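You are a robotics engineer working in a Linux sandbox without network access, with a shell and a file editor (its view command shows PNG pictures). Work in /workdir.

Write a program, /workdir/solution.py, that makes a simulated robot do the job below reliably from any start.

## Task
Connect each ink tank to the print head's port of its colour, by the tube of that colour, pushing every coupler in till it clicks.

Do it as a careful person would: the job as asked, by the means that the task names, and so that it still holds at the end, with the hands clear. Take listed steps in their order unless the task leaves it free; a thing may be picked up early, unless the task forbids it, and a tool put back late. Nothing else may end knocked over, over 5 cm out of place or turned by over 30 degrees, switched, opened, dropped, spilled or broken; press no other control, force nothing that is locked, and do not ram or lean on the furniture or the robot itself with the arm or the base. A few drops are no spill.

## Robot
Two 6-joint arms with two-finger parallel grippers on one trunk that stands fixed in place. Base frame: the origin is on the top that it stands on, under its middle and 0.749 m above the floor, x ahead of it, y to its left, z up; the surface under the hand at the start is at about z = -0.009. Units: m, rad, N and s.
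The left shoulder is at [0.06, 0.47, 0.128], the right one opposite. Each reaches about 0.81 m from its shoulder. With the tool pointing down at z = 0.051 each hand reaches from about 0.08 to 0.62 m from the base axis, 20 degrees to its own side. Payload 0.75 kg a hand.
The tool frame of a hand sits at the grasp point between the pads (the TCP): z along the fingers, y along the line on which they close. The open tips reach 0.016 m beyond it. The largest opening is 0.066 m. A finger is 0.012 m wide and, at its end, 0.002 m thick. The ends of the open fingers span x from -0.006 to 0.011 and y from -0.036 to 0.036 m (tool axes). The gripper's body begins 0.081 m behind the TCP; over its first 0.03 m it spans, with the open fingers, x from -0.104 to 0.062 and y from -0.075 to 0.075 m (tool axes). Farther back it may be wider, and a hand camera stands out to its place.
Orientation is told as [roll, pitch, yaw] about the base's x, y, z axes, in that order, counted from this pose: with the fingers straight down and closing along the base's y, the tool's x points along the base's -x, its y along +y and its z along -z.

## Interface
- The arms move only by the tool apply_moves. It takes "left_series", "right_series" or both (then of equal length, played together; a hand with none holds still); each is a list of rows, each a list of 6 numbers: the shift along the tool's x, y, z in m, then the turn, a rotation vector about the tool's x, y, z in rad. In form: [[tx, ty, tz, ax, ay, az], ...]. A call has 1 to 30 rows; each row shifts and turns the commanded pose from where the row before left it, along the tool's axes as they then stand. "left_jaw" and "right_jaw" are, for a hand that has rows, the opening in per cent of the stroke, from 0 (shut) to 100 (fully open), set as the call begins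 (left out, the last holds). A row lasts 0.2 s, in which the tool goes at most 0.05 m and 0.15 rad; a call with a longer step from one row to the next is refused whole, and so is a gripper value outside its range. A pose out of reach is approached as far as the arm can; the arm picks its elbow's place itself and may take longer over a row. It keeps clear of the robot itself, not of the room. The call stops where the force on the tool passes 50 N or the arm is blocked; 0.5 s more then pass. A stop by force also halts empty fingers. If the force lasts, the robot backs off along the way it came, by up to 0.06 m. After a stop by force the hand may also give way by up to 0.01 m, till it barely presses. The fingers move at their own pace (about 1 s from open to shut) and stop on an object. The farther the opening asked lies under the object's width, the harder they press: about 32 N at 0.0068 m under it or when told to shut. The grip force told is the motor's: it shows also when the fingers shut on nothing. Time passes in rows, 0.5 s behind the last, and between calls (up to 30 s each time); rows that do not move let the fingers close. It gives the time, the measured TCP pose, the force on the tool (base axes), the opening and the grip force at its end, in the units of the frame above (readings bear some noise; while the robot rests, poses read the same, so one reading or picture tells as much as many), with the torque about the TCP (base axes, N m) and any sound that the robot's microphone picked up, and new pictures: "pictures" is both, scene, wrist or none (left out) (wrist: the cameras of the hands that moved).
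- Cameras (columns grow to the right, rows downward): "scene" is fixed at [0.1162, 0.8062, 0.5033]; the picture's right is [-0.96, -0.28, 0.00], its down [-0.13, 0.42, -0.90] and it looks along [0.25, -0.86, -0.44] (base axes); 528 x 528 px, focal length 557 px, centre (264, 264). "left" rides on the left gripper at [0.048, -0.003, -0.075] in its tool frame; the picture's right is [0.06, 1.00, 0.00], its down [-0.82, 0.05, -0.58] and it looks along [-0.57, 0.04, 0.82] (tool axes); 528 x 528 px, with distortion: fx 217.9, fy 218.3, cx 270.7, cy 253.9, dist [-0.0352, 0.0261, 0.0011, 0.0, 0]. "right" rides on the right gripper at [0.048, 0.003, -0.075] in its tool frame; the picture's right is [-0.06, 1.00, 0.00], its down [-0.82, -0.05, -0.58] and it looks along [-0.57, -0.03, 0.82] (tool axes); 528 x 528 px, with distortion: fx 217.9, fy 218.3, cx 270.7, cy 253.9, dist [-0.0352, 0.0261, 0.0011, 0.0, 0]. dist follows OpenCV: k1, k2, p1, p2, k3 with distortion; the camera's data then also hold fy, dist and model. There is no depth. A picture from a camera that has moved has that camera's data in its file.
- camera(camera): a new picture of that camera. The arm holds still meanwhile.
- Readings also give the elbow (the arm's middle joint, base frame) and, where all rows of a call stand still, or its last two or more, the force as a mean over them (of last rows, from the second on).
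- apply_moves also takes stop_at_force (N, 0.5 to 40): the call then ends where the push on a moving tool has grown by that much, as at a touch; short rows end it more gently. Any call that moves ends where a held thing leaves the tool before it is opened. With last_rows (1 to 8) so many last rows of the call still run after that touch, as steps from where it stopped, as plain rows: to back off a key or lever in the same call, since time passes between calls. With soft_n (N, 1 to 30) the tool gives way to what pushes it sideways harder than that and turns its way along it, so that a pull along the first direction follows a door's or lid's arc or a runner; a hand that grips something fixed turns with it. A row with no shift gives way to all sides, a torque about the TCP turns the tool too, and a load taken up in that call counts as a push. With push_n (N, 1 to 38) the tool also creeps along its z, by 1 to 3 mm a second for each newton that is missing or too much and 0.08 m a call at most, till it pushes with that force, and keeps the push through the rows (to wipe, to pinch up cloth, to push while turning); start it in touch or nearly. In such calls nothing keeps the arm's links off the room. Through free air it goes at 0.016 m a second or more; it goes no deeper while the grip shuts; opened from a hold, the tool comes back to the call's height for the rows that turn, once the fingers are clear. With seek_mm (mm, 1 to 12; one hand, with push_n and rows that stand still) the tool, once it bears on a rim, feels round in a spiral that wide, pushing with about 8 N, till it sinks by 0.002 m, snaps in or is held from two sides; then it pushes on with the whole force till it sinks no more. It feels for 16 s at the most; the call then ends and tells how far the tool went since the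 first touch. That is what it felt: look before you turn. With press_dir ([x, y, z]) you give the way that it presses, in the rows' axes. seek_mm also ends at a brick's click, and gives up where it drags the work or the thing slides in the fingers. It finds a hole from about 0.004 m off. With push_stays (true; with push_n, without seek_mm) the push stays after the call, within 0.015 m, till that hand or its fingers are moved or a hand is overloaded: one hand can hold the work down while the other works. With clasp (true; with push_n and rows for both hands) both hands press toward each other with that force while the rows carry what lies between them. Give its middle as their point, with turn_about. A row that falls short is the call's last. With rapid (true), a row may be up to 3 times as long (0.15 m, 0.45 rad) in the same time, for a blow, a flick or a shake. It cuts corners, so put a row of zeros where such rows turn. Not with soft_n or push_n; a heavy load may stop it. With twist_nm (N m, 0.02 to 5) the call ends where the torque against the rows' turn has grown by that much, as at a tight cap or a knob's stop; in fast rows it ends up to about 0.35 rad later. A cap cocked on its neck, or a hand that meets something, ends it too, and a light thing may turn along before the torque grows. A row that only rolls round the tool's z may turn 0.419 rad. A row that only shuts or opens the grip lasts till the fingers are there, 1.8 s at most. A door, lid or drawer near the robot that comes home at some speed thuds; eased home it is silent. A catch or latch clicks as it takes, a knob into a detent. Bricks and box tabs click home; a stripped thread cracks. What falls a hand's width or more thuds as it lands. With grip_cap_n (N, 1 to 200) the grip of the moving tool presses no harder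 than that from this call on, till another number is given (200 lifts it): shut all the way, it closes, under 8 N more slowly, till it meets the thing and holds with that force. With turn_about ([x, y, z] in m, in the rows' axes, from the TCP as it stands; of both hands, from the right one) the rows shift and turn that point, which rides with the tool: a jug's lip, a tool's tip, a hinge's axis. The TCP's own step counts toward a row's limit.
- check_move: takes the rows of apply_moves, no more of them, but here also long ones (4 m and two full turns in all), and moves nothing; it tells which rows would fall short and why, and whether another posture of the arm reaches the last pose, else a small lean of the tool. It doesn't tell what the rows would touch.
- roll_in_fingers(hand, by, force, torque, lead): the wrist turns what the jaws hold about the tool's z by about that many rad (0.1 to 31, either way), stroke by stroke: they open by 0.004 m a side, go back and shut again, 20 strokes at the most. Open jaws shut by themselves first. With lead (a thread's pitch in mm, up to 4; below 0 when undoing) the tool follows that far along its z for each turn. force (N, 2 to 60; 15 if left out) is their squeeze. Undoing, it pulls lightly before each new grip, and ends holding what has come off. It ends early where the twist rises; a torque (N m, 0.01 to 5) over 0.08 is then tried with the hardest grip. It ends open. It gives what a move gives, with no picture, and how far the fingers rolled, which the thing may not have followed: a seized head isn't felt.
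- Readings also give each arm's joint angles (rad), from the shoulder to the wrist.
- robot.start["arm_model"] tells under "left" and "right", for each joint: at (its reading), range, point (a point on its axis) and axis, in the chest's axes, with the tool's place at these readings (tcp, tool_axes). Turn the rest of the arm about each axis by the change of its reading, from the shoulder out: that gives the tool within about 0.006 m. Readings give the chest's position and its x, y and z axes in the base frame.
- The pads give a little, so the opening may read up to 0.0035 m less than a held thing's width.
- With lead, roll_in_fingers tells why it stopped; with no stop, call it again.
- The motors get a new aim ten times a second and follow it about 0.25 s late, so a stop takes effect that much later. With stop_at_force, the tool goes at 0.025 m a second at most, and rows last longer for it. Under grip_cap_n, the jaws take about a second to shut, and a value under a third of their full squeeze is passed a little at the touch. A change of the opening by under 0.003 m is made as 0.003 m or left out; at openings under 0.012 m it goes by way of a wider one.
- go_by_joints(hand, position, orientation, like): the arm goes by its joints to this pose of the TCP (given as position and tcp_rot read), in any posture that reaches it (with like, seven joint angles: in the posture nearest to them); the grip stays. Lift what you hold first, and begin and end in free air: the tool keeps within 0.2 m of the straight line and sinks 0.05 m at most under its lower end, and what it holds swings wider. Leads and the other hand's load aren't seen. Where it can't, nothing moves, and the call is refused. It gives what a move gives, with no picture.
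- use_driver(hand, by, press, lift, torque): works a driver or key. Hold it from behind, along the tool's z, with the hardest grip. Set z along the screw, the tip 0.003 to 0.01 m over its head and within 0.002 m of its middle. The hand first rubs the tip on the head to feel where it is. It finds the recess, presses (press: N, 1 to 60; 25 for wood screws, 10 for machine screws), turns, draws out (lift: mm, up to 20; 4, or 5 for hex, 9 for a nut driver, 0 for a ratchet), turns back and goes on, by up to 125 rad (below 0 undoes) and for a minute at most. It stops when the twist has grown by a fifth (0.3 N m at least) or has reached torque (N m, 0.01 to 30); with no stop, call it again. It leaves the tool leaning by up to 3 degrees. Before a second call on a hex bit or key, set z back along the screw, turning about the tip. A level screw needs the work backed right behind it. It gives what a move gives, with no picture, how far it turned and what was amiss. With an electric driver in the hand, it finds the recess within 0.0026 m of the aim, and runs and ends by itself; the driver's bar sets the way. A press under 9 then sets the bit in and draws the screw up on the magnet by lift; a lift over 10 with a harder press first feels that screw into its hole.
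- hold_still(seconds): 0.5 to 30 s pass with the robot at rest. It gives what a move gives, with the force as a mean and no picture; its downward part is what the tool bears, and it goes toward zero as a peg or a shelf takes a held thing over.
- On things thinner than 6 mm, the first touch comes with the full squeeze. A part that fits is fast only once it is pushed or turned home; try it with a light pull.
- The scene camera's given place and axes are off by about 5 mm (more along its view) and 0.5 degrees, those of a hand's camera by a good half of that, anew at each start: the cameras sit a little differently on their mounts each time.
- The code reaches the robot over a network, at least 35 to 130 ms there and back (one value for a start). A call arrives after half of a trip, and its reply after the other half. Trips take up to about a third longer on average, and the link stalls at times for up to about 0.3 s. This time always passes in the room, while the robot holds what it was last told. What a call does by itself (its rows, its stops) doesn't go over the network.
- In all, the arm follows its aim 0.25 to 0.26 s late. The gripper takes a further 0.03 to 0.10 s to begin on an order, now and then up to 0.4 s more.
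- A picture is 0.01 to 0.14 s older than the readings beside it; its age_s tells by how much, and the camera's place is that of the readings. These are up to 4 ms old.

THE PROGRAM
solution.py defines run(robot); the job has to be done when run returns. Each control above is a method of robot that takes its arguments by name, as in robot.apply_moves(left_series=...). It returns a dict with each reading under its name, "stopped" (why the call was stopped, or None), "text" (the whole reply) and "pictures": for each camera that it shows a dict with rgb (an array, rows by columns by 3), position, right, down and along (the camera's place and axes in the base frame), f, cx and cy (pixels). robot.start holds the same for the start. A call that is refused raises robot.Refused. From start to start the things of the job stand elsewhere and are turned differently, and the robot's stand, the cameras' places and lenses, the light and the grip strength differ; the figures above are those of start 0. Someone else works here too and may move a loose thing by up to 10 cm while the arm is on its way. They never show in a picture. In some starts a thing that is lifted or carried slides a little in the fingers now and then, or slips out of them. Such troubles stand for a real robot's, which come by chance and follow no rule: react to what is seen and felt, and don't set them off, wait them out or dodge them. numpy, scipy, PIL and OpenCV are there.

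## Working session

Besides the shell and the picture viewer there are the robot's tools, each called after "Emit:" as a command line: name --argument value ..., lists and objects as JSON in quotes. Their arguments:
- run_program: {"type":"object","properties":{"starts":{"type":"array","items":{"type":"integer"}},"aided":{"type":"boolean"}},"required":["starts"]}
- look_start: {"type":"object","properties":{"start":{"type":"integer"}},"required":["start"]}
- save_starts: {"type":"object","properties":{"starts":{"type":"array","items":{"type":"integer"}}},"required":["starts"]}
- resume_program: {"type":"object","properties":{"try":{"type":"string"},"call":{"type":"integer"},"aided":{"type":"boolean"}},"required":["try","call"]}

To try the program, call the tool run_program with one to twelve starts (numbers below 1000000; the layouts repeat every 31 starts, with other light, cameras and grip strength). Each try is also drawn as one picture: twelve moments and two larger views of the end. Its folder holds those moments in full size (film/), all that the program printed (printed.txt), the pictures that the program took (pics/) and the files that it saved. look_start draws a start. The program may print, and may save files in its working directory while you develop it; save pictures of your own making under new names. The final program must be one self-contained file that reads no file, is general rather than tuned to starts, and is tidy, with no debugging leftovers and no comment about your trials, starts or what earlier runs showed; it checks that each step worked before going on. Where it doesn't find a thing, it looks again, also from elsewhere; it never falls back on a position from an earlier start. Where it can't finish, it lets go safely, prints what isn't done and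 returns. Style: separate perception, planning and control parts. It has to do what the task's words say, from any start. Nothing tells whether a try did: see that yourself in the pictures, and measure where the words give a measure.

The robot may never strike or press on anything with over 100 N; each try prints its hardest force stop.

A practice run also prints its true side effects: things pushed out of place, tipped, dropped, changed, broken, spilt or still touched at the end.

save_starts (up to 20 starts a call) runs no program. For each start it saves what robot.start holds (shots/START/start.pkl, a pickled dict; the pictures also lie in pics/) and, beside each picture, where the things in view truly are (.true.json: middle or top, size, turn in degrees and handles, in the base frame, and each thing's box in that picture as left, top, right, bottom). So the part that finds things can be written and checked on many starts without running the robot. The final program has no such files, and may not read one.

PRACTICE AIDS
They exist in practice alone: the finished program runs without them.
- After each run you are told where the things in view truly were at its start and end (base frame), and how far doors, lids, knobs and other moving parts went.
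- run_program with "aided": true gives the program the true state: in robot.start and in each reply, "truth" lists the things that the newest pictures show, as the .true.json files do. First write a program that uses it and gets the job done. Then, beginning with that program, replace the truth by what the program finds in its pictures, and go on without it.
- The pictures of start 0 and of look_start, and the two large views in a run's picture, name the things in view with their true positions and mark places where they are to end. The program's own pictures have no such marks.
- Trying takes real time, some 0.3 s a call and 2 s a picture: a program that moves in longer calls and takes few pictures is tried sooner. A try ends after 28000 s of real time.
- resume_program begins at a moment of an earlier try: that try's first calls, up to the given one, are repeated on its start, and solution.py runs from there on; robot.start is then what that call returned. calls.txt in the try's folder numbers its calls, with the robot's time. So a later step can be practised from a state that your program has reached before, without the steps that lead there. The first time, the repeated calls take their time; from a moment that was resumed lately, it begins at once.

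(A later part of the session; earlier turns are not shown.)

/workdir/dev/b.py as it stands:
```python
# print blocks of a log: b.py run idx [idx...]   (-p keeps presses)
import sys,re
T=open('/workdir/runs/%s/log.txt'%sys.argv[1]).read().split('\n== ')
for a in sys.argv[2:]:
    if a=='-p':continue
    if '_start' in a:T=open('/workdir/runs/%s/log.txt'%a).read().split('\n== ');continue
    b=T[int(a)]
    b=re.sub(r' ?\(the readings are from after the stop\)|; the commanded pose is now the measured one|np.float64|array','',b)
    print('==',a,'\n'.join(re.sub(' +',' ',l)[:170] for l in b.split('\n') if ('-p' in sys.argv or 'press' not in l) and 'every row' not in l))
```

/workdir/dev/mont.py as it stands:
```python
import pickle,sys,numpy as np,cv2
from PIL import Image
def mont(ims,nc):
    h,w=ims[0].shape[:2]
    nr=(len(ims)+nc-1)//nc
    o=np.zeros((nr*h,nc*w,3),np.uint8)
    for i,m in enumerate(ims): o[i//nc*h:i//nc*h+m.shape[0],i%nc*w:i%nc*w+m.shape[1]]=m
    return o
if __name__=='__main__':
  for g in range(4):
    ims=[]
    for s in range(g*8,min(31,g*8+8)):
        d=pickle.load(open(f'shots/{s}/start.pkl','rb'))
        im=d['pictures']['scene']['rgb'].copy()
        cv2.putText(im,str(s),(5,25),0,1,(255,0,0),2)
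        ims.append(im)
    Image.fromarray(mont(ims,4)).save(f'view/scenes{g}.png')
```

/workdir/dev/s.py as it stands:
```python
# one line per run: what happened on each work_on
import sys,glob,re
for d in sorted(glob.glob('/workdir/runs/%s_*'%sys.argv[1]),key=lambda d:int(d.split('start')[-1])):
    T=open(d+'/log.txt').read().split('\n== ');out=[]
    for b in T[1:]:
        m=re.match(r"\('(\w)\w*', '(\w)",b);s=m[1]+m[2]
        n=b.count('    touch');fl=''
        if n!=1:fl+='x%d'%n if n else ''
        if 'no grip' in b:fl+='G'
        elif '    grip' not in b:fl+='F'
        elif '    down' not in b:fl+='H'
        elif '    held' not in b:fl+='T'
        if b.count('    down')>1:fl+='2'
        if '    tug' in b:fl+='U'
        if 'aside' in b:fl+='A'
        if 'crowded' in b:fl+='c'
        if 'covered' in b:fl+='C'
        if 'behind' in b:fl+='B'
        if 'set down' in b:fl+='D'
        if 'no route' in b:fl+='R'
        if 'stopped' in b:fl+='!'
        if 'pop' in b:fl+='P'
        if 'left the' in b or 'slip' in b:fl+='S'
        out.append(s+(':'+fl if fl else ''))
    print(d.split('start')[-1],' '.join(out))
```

```bash
cd /workdir && for r in 016 017 018; do python3 dev/s.py $r; done; cat dev/devlib.py; cat dev/v.py | head -40
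```

```text
5 rc:B ly:c ry lb lc:c rb rm lm
6 ly ry rc lc lb rb rm:c lm:c
7 ry rc lc:c ly:B rb lb lm rm:cB rm:FB
8 ry ly lb rb rc:c lc:c rm:c lm
9 lb ly:c ry:c lm rm:x2c rb rc:c lc
12 rc lc ly ry rm lm lb rb
13 ry rc rm ly:D ly lc:c lm rb lb
14 ry:D ry:B rc lc ly:T ly lb rb:B!S rb:FB rm lm:!S lm:F lm:TU lm:c
15 ry:x2 lb:x2B ly rb rc:c lc:c rm:x2c lm:c
16 ly ry lb rb rc:c lc:c rm:c lm:cB
17 rc:T rc:x3 lc ry:x3 ly:2 lb:x2 rb:x2 rm:c lm:c
18 rc ly lc ry lm rm rb lb
19 rc lc:D lc ly ry lb:c rb lm rm:c
21 ly ry lc rc rb lb lm:c rm:c
22 ry ly:B lb rb rc lc:c rm lm
23 ry:T ry:T!S lb:H ly ry:D lb rb rc:c lc ry rm lm
24 rc lc:G lc:GU lc:G ry ly:c lc:GU rb lb lc:Tc lm rm:c lc:GU lc:x2c
25 lc rc ry ly rb lb rm:B rm:FB lm
26 ry:x2 ly lb rb rc:c lc:c lm rm
27 rb lb rc:c lc:c ly ry lm:c rm:c
28 rc:B rc:FB ry ly:D ly:Tc lc:c ly lb:F lb:TUD! rb lb:c rm:c lm
29 rc lc lb rb ry ly lm rm
30 rc:T rc:D ry:x3 ly lc rc:x3 lb:FR lb:TU rb:x3 lb:R rm:D rm lm
import pickle as _pk, time as _time, os as _os
np.set_printoptions(precision=1, suppress=True, linewidth=200)
DRAW = []
def log(*a):
    with open('log.txt', 'a') as f: print(*a, file=f)
def mm(x): return np.round(np.asarray(x) * 1000, 1)
def dg(x): return np.round(np.asarray(x) / DEG, 1)
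def sd(s): return f'{mm(s[:3])} {dg(s[3:])}'
REC = []
TAG = ['']
_NV = {'left': 0, 'right': 0}
def tag(t): TAG[0] = t
def _truth(reply): return [t for t in reply.get('truth', []) if 'coupler' in t['name'] or 'tube' in t['name']]
def record_view(arm, picture):
    _NV[arm.side] += 1
    DRAW.clear()
    REC.append(dict(kind='view', tag=TAG[0], side=arm.side, n=_NV[arm.side], pic={k: v for k, v in picture.items() if k != 'rgb'}, joints=arm.joints, gap=arm.gap, errors=arm.model.errors.copy(), truth=_truth(arm.reply), t=arm.reply['t']))
def record_move(arm):
    import re
    r = arm.reply
    extra = [l for l in r['text'].split('\n') if not re.match(r'(t:|left_|right_|chest|(left|right) joints allow)', l)]
    show = [l for l in extra if not re.search('stops so far|heard: snap|sank and bears|went since', l)]
    if show: log('   !', r['t'], arm.side, TAG[0], show)
    REC.append(dict(kind='move', tag=TAG[0], side=arm.side, joints=arm.joints, aim=arm.joints+arm.lead, gap=arm.gap, force=arm.force, truth=_truth(r), t=r['t'], extra=extra))
def dump(robot, **more):
    st = {k: v for k, v in robot.start.items() if k != 'pictures'}
    st['pictures'] = {c: {k: v for k, v in p.items() if k != 'rgb'} for c, p in robot.start['pictures'].items()}
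    _pk.dump(dict(start=st, rec=REC, **more), open('log.pkl', 'wb'))
def log_survey(S):
    m = S._misses()
    log('survey', len(S.stations), len(S.marks), len(m), 'med %.2f' % np.median(np.linalg.norm(m, axis=1)), 'out', (np.linalg.norm(m, axis=1) > 5).sum(), 'table', mm(S.table), 'scale %.3f' % S.scale)
    for st in S.stations: log('   st', mm(st.shape[:3] - [0, 0, S.table]), dg(st.shape[3]), mm(st.shape[4]), st.shape[5].round(3))
HOLES = []
# usage: v.py run nc size [box=x0,y0,x1,y1] l12 r40-45 f3 ...
import sys,glob,numpy as np,cv2
from PIL import Image
sys.path.insert(0,'/workdir/dev')
from mont import mont
d='/workdir/runs/'+sys.argv[1];nc=int(sys.argv[2]);S=int(sys.argv[3]);box=None;ims=[]
for a in sys.argv[4:]:
    if a.startswith('box='):box=tuple(map(int,a[4:].split(','))) if a[4:] else None;continue
    if '_start' in a:d='/workdir/runs/'+a;continue
    fs=sorted(glob.glob(d+'/film/*')) if a[0]=='f' else sorted(glob.glob(d+'/pics/*_%s.png'%dict(l='left',r='right',s='scene')[a[0]]),key=lambda f:int(f.split('/')[-1].split('_')[0]))
    r=[int(x) for x in a[1:].replace('~','_').split('-')] if a[1]!='~' else [-int(a[2:])]
    for n in range(r[0],r[-1]+1):
        im=Image.open(fs[n]).convert('RGB');im=im.crop(box) if box else im
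        im=np.array(im.resize((S,int(S*im.size[1]/im.size[0])),Image.BICUBIC));cv2.putText(im,d.split('start')[-1]+' '+a[0]+str(n),(5,16),0,.55,(255,0,0),2);ims.append(im)
H=max(i.shape[0] for i in ims);ims=[np.pad(i,((0,H-i.shape[0]),(0,0),(0,0))) for i in ims]
Image.fromarray(mont(ims,nc)).save('/workdir/view/m.png')
```

View /workdir/start0/pics/000_scene.png

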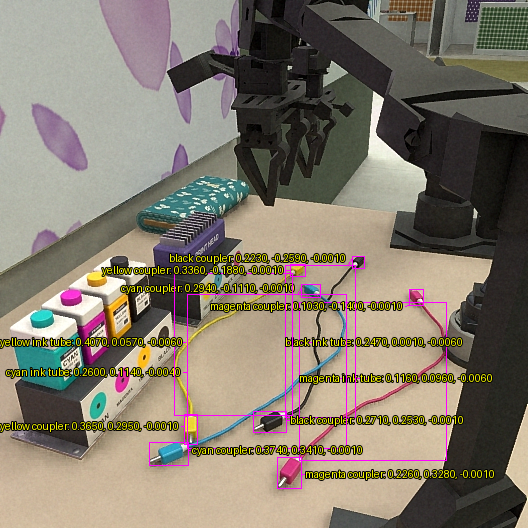

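```bash
cd /workdir && python3 dev/b.py 018_start24 1 2 6 9 12 13 | cut -c1-220; echo ------; python3 dev/b.py 018_start28 3 4 7 8 10 | cut -c1-220; echo -----; python3 dev/b.py 018_start30 0 1 6 7 9 | cut -c1-220
```

```text
== 1 ('right', 'cyan') t 116 views 13 13
 saw rc(441,-285,0,-90|1.18)
 grip 8.0 0.0 False clear 7.9
 saw rc(442,-283,2,-89|1.24)
 down [0.3 0.5 0.1] [-0.1 -0. 0. ] [2. 1.7 2.9]
 gap -0.4 33.2
 held [ 1.3 -0.2 -1.8] [ 0.3 -1.3 -0.1] 0.97 0.45 0.0
 held [ 0.9 -0.2 -1.8] [ 0.4 0.2 -0.3] 1.00 0.45 0.0
 disc [-0. -0.3 0.4] [ 0. 0. -0.] 19 1.00 0.23 [0. 0. 0.]
 touch [ 0.3 0.2 -0.8]
== 2 ('left', 'cyan') t 174 views 13 17
 saw lc(438,261,0,77|1.09) ly(398,161,0,80|0.86)
 no grip
== 6 ('left', 'yellow') t 281 views 23 21
 saw lc(441,304,0,55|1.16) ly(396,261,0,72|0.83)
 grip 20.0 -10.0 False clear 17.8
 saw ly(395,261,0,72|1.08)
 crowded
 down [ 0.1 1.1 -0.8] [-0.2 -0.1 0.4] [-0.6 -1.1 3. ]
 gap 0.6 32.5
 held [0.9 0.2 0.2] [ 1.6 -2.4 -0.2] 1.00 0.42 3.3
 held [0.5 0.1 0.3] [ 2.5 -1.7 0.1] 1.00 0.36 3.3
 disc [-0. 0.1 -0. ] [-0. -0. 0.] 15 1.00 0.17 [0. 0. 0.]
 touch [ 0.3 -0.3 -0.9]
== 9 ('left', 'black') t 419 views 35 25
 saw lb(201,264,0,95|0.94) lm(195,333,0,112|1.14)
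 grip 20.0 0.0 False clear 105.3
 saw lb(201,263,0,95|1.25) lm(195,331,0,111|1.10)
 down [ 0.6 -0.3 -0.7] [-0.1 -0. -0.4] [ 1.2 -0.6 3.1]
 gap -0.4 33.0
 held [ 1. 0. -1.7] [-0.3 -1. 0.2] 0.71 0.31 0.0
 held [ 0.8 -0. -1.5] [-0.4 -1. 0.5] 0.69 0.35 0.0
 disc [-0. 0.2 -0.1] [0. 0. 0.] 20 1.00 0.07 [0. 0. 0.]
 touch [0.2 0.1 0.1]
== 12 ('right', 'magenta') t 544 views 45 25
 saw rm(203,-182,0,-92|1.17)
 grip 20.0 0.0 False clear 119.1
 saw rm(203,-182,1,-91|1.25)
 crowded
 down [ 0. 0.5 -0.7] [-0.3 -0. -0.2] [0.8 2.4 3.7]
 gap -0.4 32.7
 held [-0.3 -0.2 0.7] [ 0.2 -1.9 0.1] 0.88 0.42 0.0
 held [-1.6 -0. 1.7] [ 0.2 -0.5 -0.6] 0.91 0.35 0.0
 disc [ 0. -0.3 0.3] [0. 0. 0.] 13 1.00 0.11 [0. 0. 0.]
 touch [-0.3 0. -0.1]
== 13 ('left', 'cyan') t 595 views 45 29
 tug 17
 no grip
 no grip
 no grip
------
== 3 ('right', 'yellow') t 212 views 14 21
 saw ry(308,-349,0,-111|1.17)
 grip 20.0 0.0 False clear 67.6
 saw ry(308,-348,0,-111|1.27)
 down [-1. -0.5 1.5] [0.1 0.2 0.2] [2.1 1. 3.3]
 gap -0.1 21.5
 held [-0.8 0.1 0.4] [ 0.5 -0.7 -0.9] 1.00 0.27 1.3
 held [-1. 0.2 0.6] [ 0.3 -0.3 -1. ] 1.00 0.28 1.3
 disc [-0. -0.2 0.1] [ 0. 0. -0.] 18 1.00 0.16 [0. 0. 0.]
 touch [ 0.4 0. -0.2]
== 4 ('left', 'yellow') t 251 views 14 25
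 saw lb(313,166,0,71|0.36) ly(431,308,0,78|0.63)
 grip -24.0 0.0 False clear 9.6
 saw ly(430,308,0,78|0.77)
 down [-0.3 -1.6 -0.7] [ 0.3 -0.1 0.2] [0.8 2.1 7.6]
 gap -0.1 21.2
 held [-0.1 0.4 0.6] [-0.3 8.3 -0.3] 1.00 0.19 1.3
 set down (([306.3, 283.5, 0.9]), (80.0))
== 7 ('left', 'yellow') t 341 views 23 25
 saw lb(303,164,0,61|0.48) ly(328,350,0,72|1.17)
 grip 20.0 0.0 False clear 31.7
 saw ly(328,350,0,72|1.27)
 down [ 1. -1.1 -0.2] [ 0.2 0.2 -0.2] [ 0.5 -1.6 7.2]
 gap -0.1 20.5
 held [-0. 0.4 0.2] [-0.8 -0.9 0.5] 1.00 0.26 1.3
 held [-0.7 0.3 0.7] [-0.3 -0.1 0.7] 1.00 0.30 1.3
 disc [ 0. -0. 0.4] [ 0. 0. -0.] 15 1.00 0.14 [0. 0. 0.]
 touch [-1.3 1.5 -0.5]
== 8 ('left', 'black') t 381 views 27 25
 saw 
 saw 
 saw lb(302,162,0,55|0.44) lm(88,183,0,89|1.12)
 saw lm(89,183,0,89|0.86)
== 10 ('right', 'black') t 480 views 45 25
 saw rb(199,-306,0,-88|1.16) rm(139,-337,0,-91|1.17)
 grip 20.0 0.0 False clear 76.7
 saw rb(199,-307,0,-88|1.23)
 down [ 0.3 -0. 0.2] [ 0.1 -0.2 -0. ] [1. 1. 5.9]
 gap 0.2 21.4
 held [-0.6 0.2 0.5] [ 0.2 -0.7 -0.2] 0.66 0.19 1.3
 held [-0.1 0.1 0.1] [ 0.4 -1. -0.3] 0.64 0.19 1.3
 disc [-0. -0. 0.5] [ 0. 0. -0.] 18 1.00 0.12 [0. 0. 0.]
 touch [-0.3 -0.9 -0.5]
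-----
== 0 survey 2 6 104 med 0.55 out 0 table -1.6 scale 0.945
 st [380.3 240.3 47.4] -6.7 51.8 0.948
 st [345.6 -57.5 47.1] -6.6 42.3 0.94
 saw lb(160,381,0,-69|0.60) lc(379,406,0,59|1.20) lm(90,238,0,103|1.09) ly(281,243,0,94|1.14) rb(94,-106,0,-96|0.54) rc(327,-100,0,-82|1.21) rm(27,-242,0,-143|0.80) ry(36
== 1 ('right', 'cyan') t 121 views 14 13
 saw rc(326,-100,0,-83|1.05)
 grip 0.0 -33.0 True clear 2.7
 saw ly(280,245,0,92|0.35) rc(326,-99,0,-85|1.10)
 down [-0.1 -1.7 -4.4] [ 0.2 -0.3 0.2] [-2.6 -5.9 3.6]
 gap -14.5 26.4
== 6 ('right', 'cyan') t 332 views 22 24
 saw 
 saw rb(93,-106,0,-92|0.84) rc(228,-88,0,-73|0.94)
 grip 20.0 0.0 False clear 42.3
 saw rc(228,-87,3,-72|1.25)
 down [ 1.1 -0.4 0.6] [ 0.1 0. -0.1] [0.6 3.1 3. ]
 gap -0.6 33.0
 held [ 1. 0.2 -1.5] [-0.7 -0. -0. ] 0.84 0.42 0.0
 held [ 0.6 0.2 -3.1] [0.6 4.1 0.1] 0.91 0.30 0.0
 disc [0. 0.3 0.4] [ 0. -0. 0.] 14 1.00 0.15 [0. 0. 0.]
 touch [-0.8 2.1 0.1]
 held [ 0.5 0.2 -3. ] [ 0.1 4.3 -0.1] 0.91 0.33 0.0
 disc [0. 0. 0.3] [0. 0. 0.] 14 1.00 0.12 [-0.6 0. 0.4]
 touch [-0.7 -0.1 -1.3]
 held [ 1. 0.2 -2. ] [-0.2 -0.5 -0.1] 1.00 0.37 0.0
 disc [-0. 0.3 0.3] [ 0. -0. -0.] 14 1.00 0.18 [-0.9 0. 0.6]
 touch [-0.4 -0.6 1.1]
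== 7 ('left', 'black') t 407 views 22 31
 saw lm(90,240,0,99|1.12)
 saw 
 saw lb(395,319,0,-100|0.20) lm(90,239,0,104|0.97)
 no route left None
== 9 ('right', 'black') t 511 views 39 31
 saw lm(90,243,0,97|0.76) rb(96,-105,0,-97|1.17)
 grip 20.0 -18.0 False clear 33.9
 saw rb(95,-108,0,-97|0.98)
 down [ 1.3 -0.9 -1.2] [-0.1 0.4 -0.1] [1.2 1.7 3.7]
 gap -0.3 33.2
 held [-0.1 0.2 2.9] [-0.7 0.3 0.3] 0.66 0.24 0.0
 held [0.2 0.2 2.1] [-0.9 2.2 0.1] 0.59 0.33 0.0
 disc [-0. -0. 0.3] [ 0. -0. -0.] 14 1.00 0.16 [0. 0. 0.]
 touch [ 0.3 -1.9 -0.6]
 held [-0.1 0.2 2.9] [-0.6 0.2 0.1] 0.60 0.29 0.0
 disc [-0. 0.3 0.3] [ 0. 0. -0.] 16 1.00 0.15 [ 1.7 0. -1.2]
 touch [-0.2 1.4 0.5]
 held [0.4 0.1 2.5] [-0.6 -0.1 -0. ] 0.64 0.35 0.0
 disc [0. 0.2 0.5] [ 0. 0. -0.] 14 1.00 0.17 [ 0.8 0. -0.6]
 touch [ 0.8 0.2 -0.5]
```

```bash
cd /workdir && python3 dev/b.py 018_start28 9 | cut -c1-260; python3 dev/b.py 018_start30 8 | cut -c1-260;  python3 dev/b.py 017_start14 11 12 13 | cut -c1-260; python3 dev/b.py 018_start24 3 7 | cut -c1-200 | uniq -c;  python3 dev/v.py 018_start24 3 420 l13 l14 f3 018_start28 l27 l29 l44
```

```text
== 9 ('left', 'black') t 421 views 37 25
 tug 91
 grip 0.0 0.0 False clear 53.3
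 piece [272. 114. -0.7] 75.0
 down [-1. -0.8 -0.7] [-0.1 -0.1 -0.1] [ 0.5 -2.1 11.5]
 gap -1.2 20.4
 set down (([222. , 164. , 0.6]), (60.0))
 ! 477.2 left down ['stopped in row 6 (left hand): the force on the tool passed its limit at 50 N']
== 8 ('left', 'black') t 452 views 31 31
 tug 174
 grip 0.0 0.0 False clear 83.0
 piece [200. 282. 4.7] -75.0
 down [ 1.5 -0.2 0.3] [ 0.2 -0. -0.1] [-0.7 0.5 9.1]
 gap -2.1 32.6
      1 == 3 ('left', 'cyan') t 184 views 14 17
      1  tug 35
      4  no grip
      1  grip 0.0 0.0 False clear 26.1
      1  piece [340. 64. -1.3] 45.0
      1  down [-1.3 0.2 -0.3] [-0.1 0. -0.1] [ 1.1 -1.6 2.8]
      1  gap -2.7 33.9
      1 == 7 ('left', 'cyan') t 329 views 27 21
      1  tug 32
      3  no grip
      1  grip 0.0 0.0 False clear 6.6
      1  piece [380. 172. -1.3] 60.0
      1  down [ 0.5 -1.4 -4. ] [ 0.4 0.1 -0.2] [0.9 0.6 9.6]
      1  gap -2.2 32.8Traceback (most recent call last):
  File "/workdir/dev/b.py", line 3, in <module>
    T=open('/workdir/runs/%s/log.txt'%sys.argv[1]).read().split('\n== ')
      ~~~~^^^^^^^^^^^^^^^^^^^^^^^^^^^^^^^^^^^^^^^^
FileNotFoundError: [Errno 2] No such file or directory: '/workdir/runs/017_start14/log.txt'
```

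View /workdir/view/m.png

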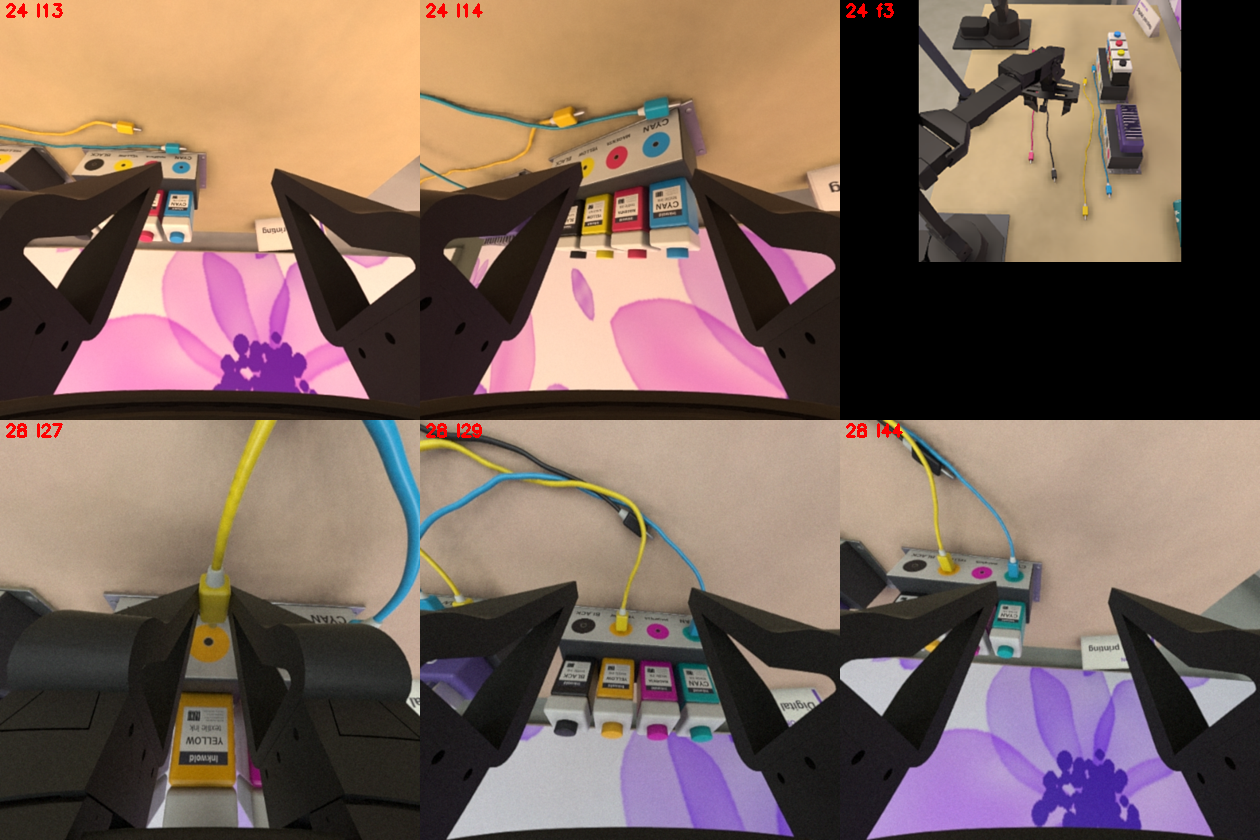

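```bash
cd /workdir && ls runs | grep -E "^01[678]" | tr '\n' ' '; R=$(ls -d runs/01[678]_start14 | tail -1 | cut -d/ -f2); python3 dev/b.py $R 11 12 13 14 | cut -c1-260 | uniq -c;  python3 dev/b.py 018_start23 1 2 3 5 | cut -c1-220; python3 dev/b.py 018_start24 10 | cut -c1-220
```

```text
016_start12 016_start13 016_start14 016_start5 016_start6 016_start7 016_start8 016_start9 017_start15 017_start16 017_start17 017_start18 017_start19 017_start21 017_start22 017_start23 018_start24 018_start25 018_start26 018_start27 018_start28 018_start29 018_start30       1 == 11 ('left', 'magenta') t 486 views 27 38
      1  saw lm(39,86,0,112|0.81)
      1  grip 14.0 33.0 False clear 7.1
      1  saw lm(42,84,0,118|1.10)
      1  down [-0.8 -0.3 1.4] [ 0. -0.2 -0.3] [0.2 2. 3.7]
      1  gap 2.5 22.6
      1  held [ 2.6 0.5 -5.1] [-0.5 -3.1 -0.4] 0.90 0.38 0.0
      1  held [ 1.8 -0.1 -3.9] [-0.8 -2.8 0.4] 0.93 0.47 0.0
      1  disc [-0. 0.1 0.6] [ 0. 0. -0.] 23 1.00 0.12 [0. 0. 0.]
      1  touch [1.3 0.8 0.9]
      1  ! 530.9 left plug ['stopped in row 3 (left hand): the held thing left the tool']
      1  seat magenta [ 3.2 -1.1 -0.5] [46.6 -1.1 -0.5] 0.16 0.28 7
      1 == 12 ('left', 'magenta') t 538 views 33 38
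      2  saw 
      1  saw lm(294,226,0,54|0.47)
      1  saw 
      1 == 13 ('left', 'magenta') t 578 views 43 38
      1  tug 37
      1  grip 0.0 0.0 False clear 24.8
      1  piece [286. 124. 3.5] 90.0
      1  down [ 0.3 1.3 -0.7] [-0.3 -0.2 0. ] [-1. 1.9 7.6]
      1  gap -5.6 21.1
      1 == 14 ('left', 'magenta') t 624 views 51 38
      2  saw 
      1  saw lm(299,223,0,82|0.51)
      1  saw lm(299,225,0,66|0.63)
      1  grip 20.0 0.0 False clear 26.0
      1  saw lm(302,227,0,67|0.56)
      1  crowded
      1  down [-2.1 -0.8 -1. ] [ 0.1 0.1 -0.2] [ 3.1 -1.7 3.7]
      1  gap -0.5 22.7
      1  held [-3.5 0.4 3.8] [ 1.4 16.7 -1.5] 0.93 0.45 0.0
      1  held [-4. 0.1 4.1] [ 0. 17.1 -0.6] 0.90 0.37 0.0
      1  disc [ 0. -0. 0.2] [ 0. 0. -0.] 14 1.00 0.07 [0. 0. 0.]
      1  touch [ 1.2 0. -0.4]
      1  seat magenta [-0.1 0. -0. ] [ 0.1 -0.9 0.5] 0.95 0.48 56
      1  seat yellow [-0.8 -0.6 -0.3] [ 6.8 -0.5 -4.1] 0.64 0.36 38
      1  seat black [-0.5 0.4 -0. ] [-7.5 0.3 0. ] 0.55 0.32 33
      1  seat cyan [-1.9 -1.5 0.7] [-6.9 0.3 -1. ] 0.80 0.28 47
      1  seat black [-1.2 3. -1.4] [-35.7 2. 11. ] 0.52 0.43 31
      1  seat cyan [0.2 0.5 0.2] [2.4 0.5 0.4] 0.86 0.50 50
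      1  seat magenta [-1.7 0.7 0.3] [ 5.6 -2.3 -1.2] 0.81 0.41 48
      1  seat yellow [1.1 0.1 0. ] [-3.2 -1.2 1. ] 0.71 0.34 42
      1 
== 10 ('left', 'cyan') t 466 views 39 25
 saw lc(438,299,0,61|0.96) lm(196,333,0,99|0.46)
 grip 14.0 33.0 True clear 6.5
 saw lc(438,299,0,61|1.20)
 crowded
 down [-1. 0.5 -0.5] [-0.1 -0. -0.3] [-4.7 2.5 2.3]
 gap -2.8 32.9Traceback (most recent call last):
  File "/workdir/dev/b.py", line 3, in <module>
    T=open('/workdir/runs/%s/log.txt'%sys.argv[1]).read().split('\n== ')
      ~~~~^^^^^^^^^^^^^^^^^^^^^^^^^^^^^^^^^^^^^^^^
FileNotFoundError: [Errno 2] No such file or directory: '/workdir/runs/018_start23/log.txt'
```

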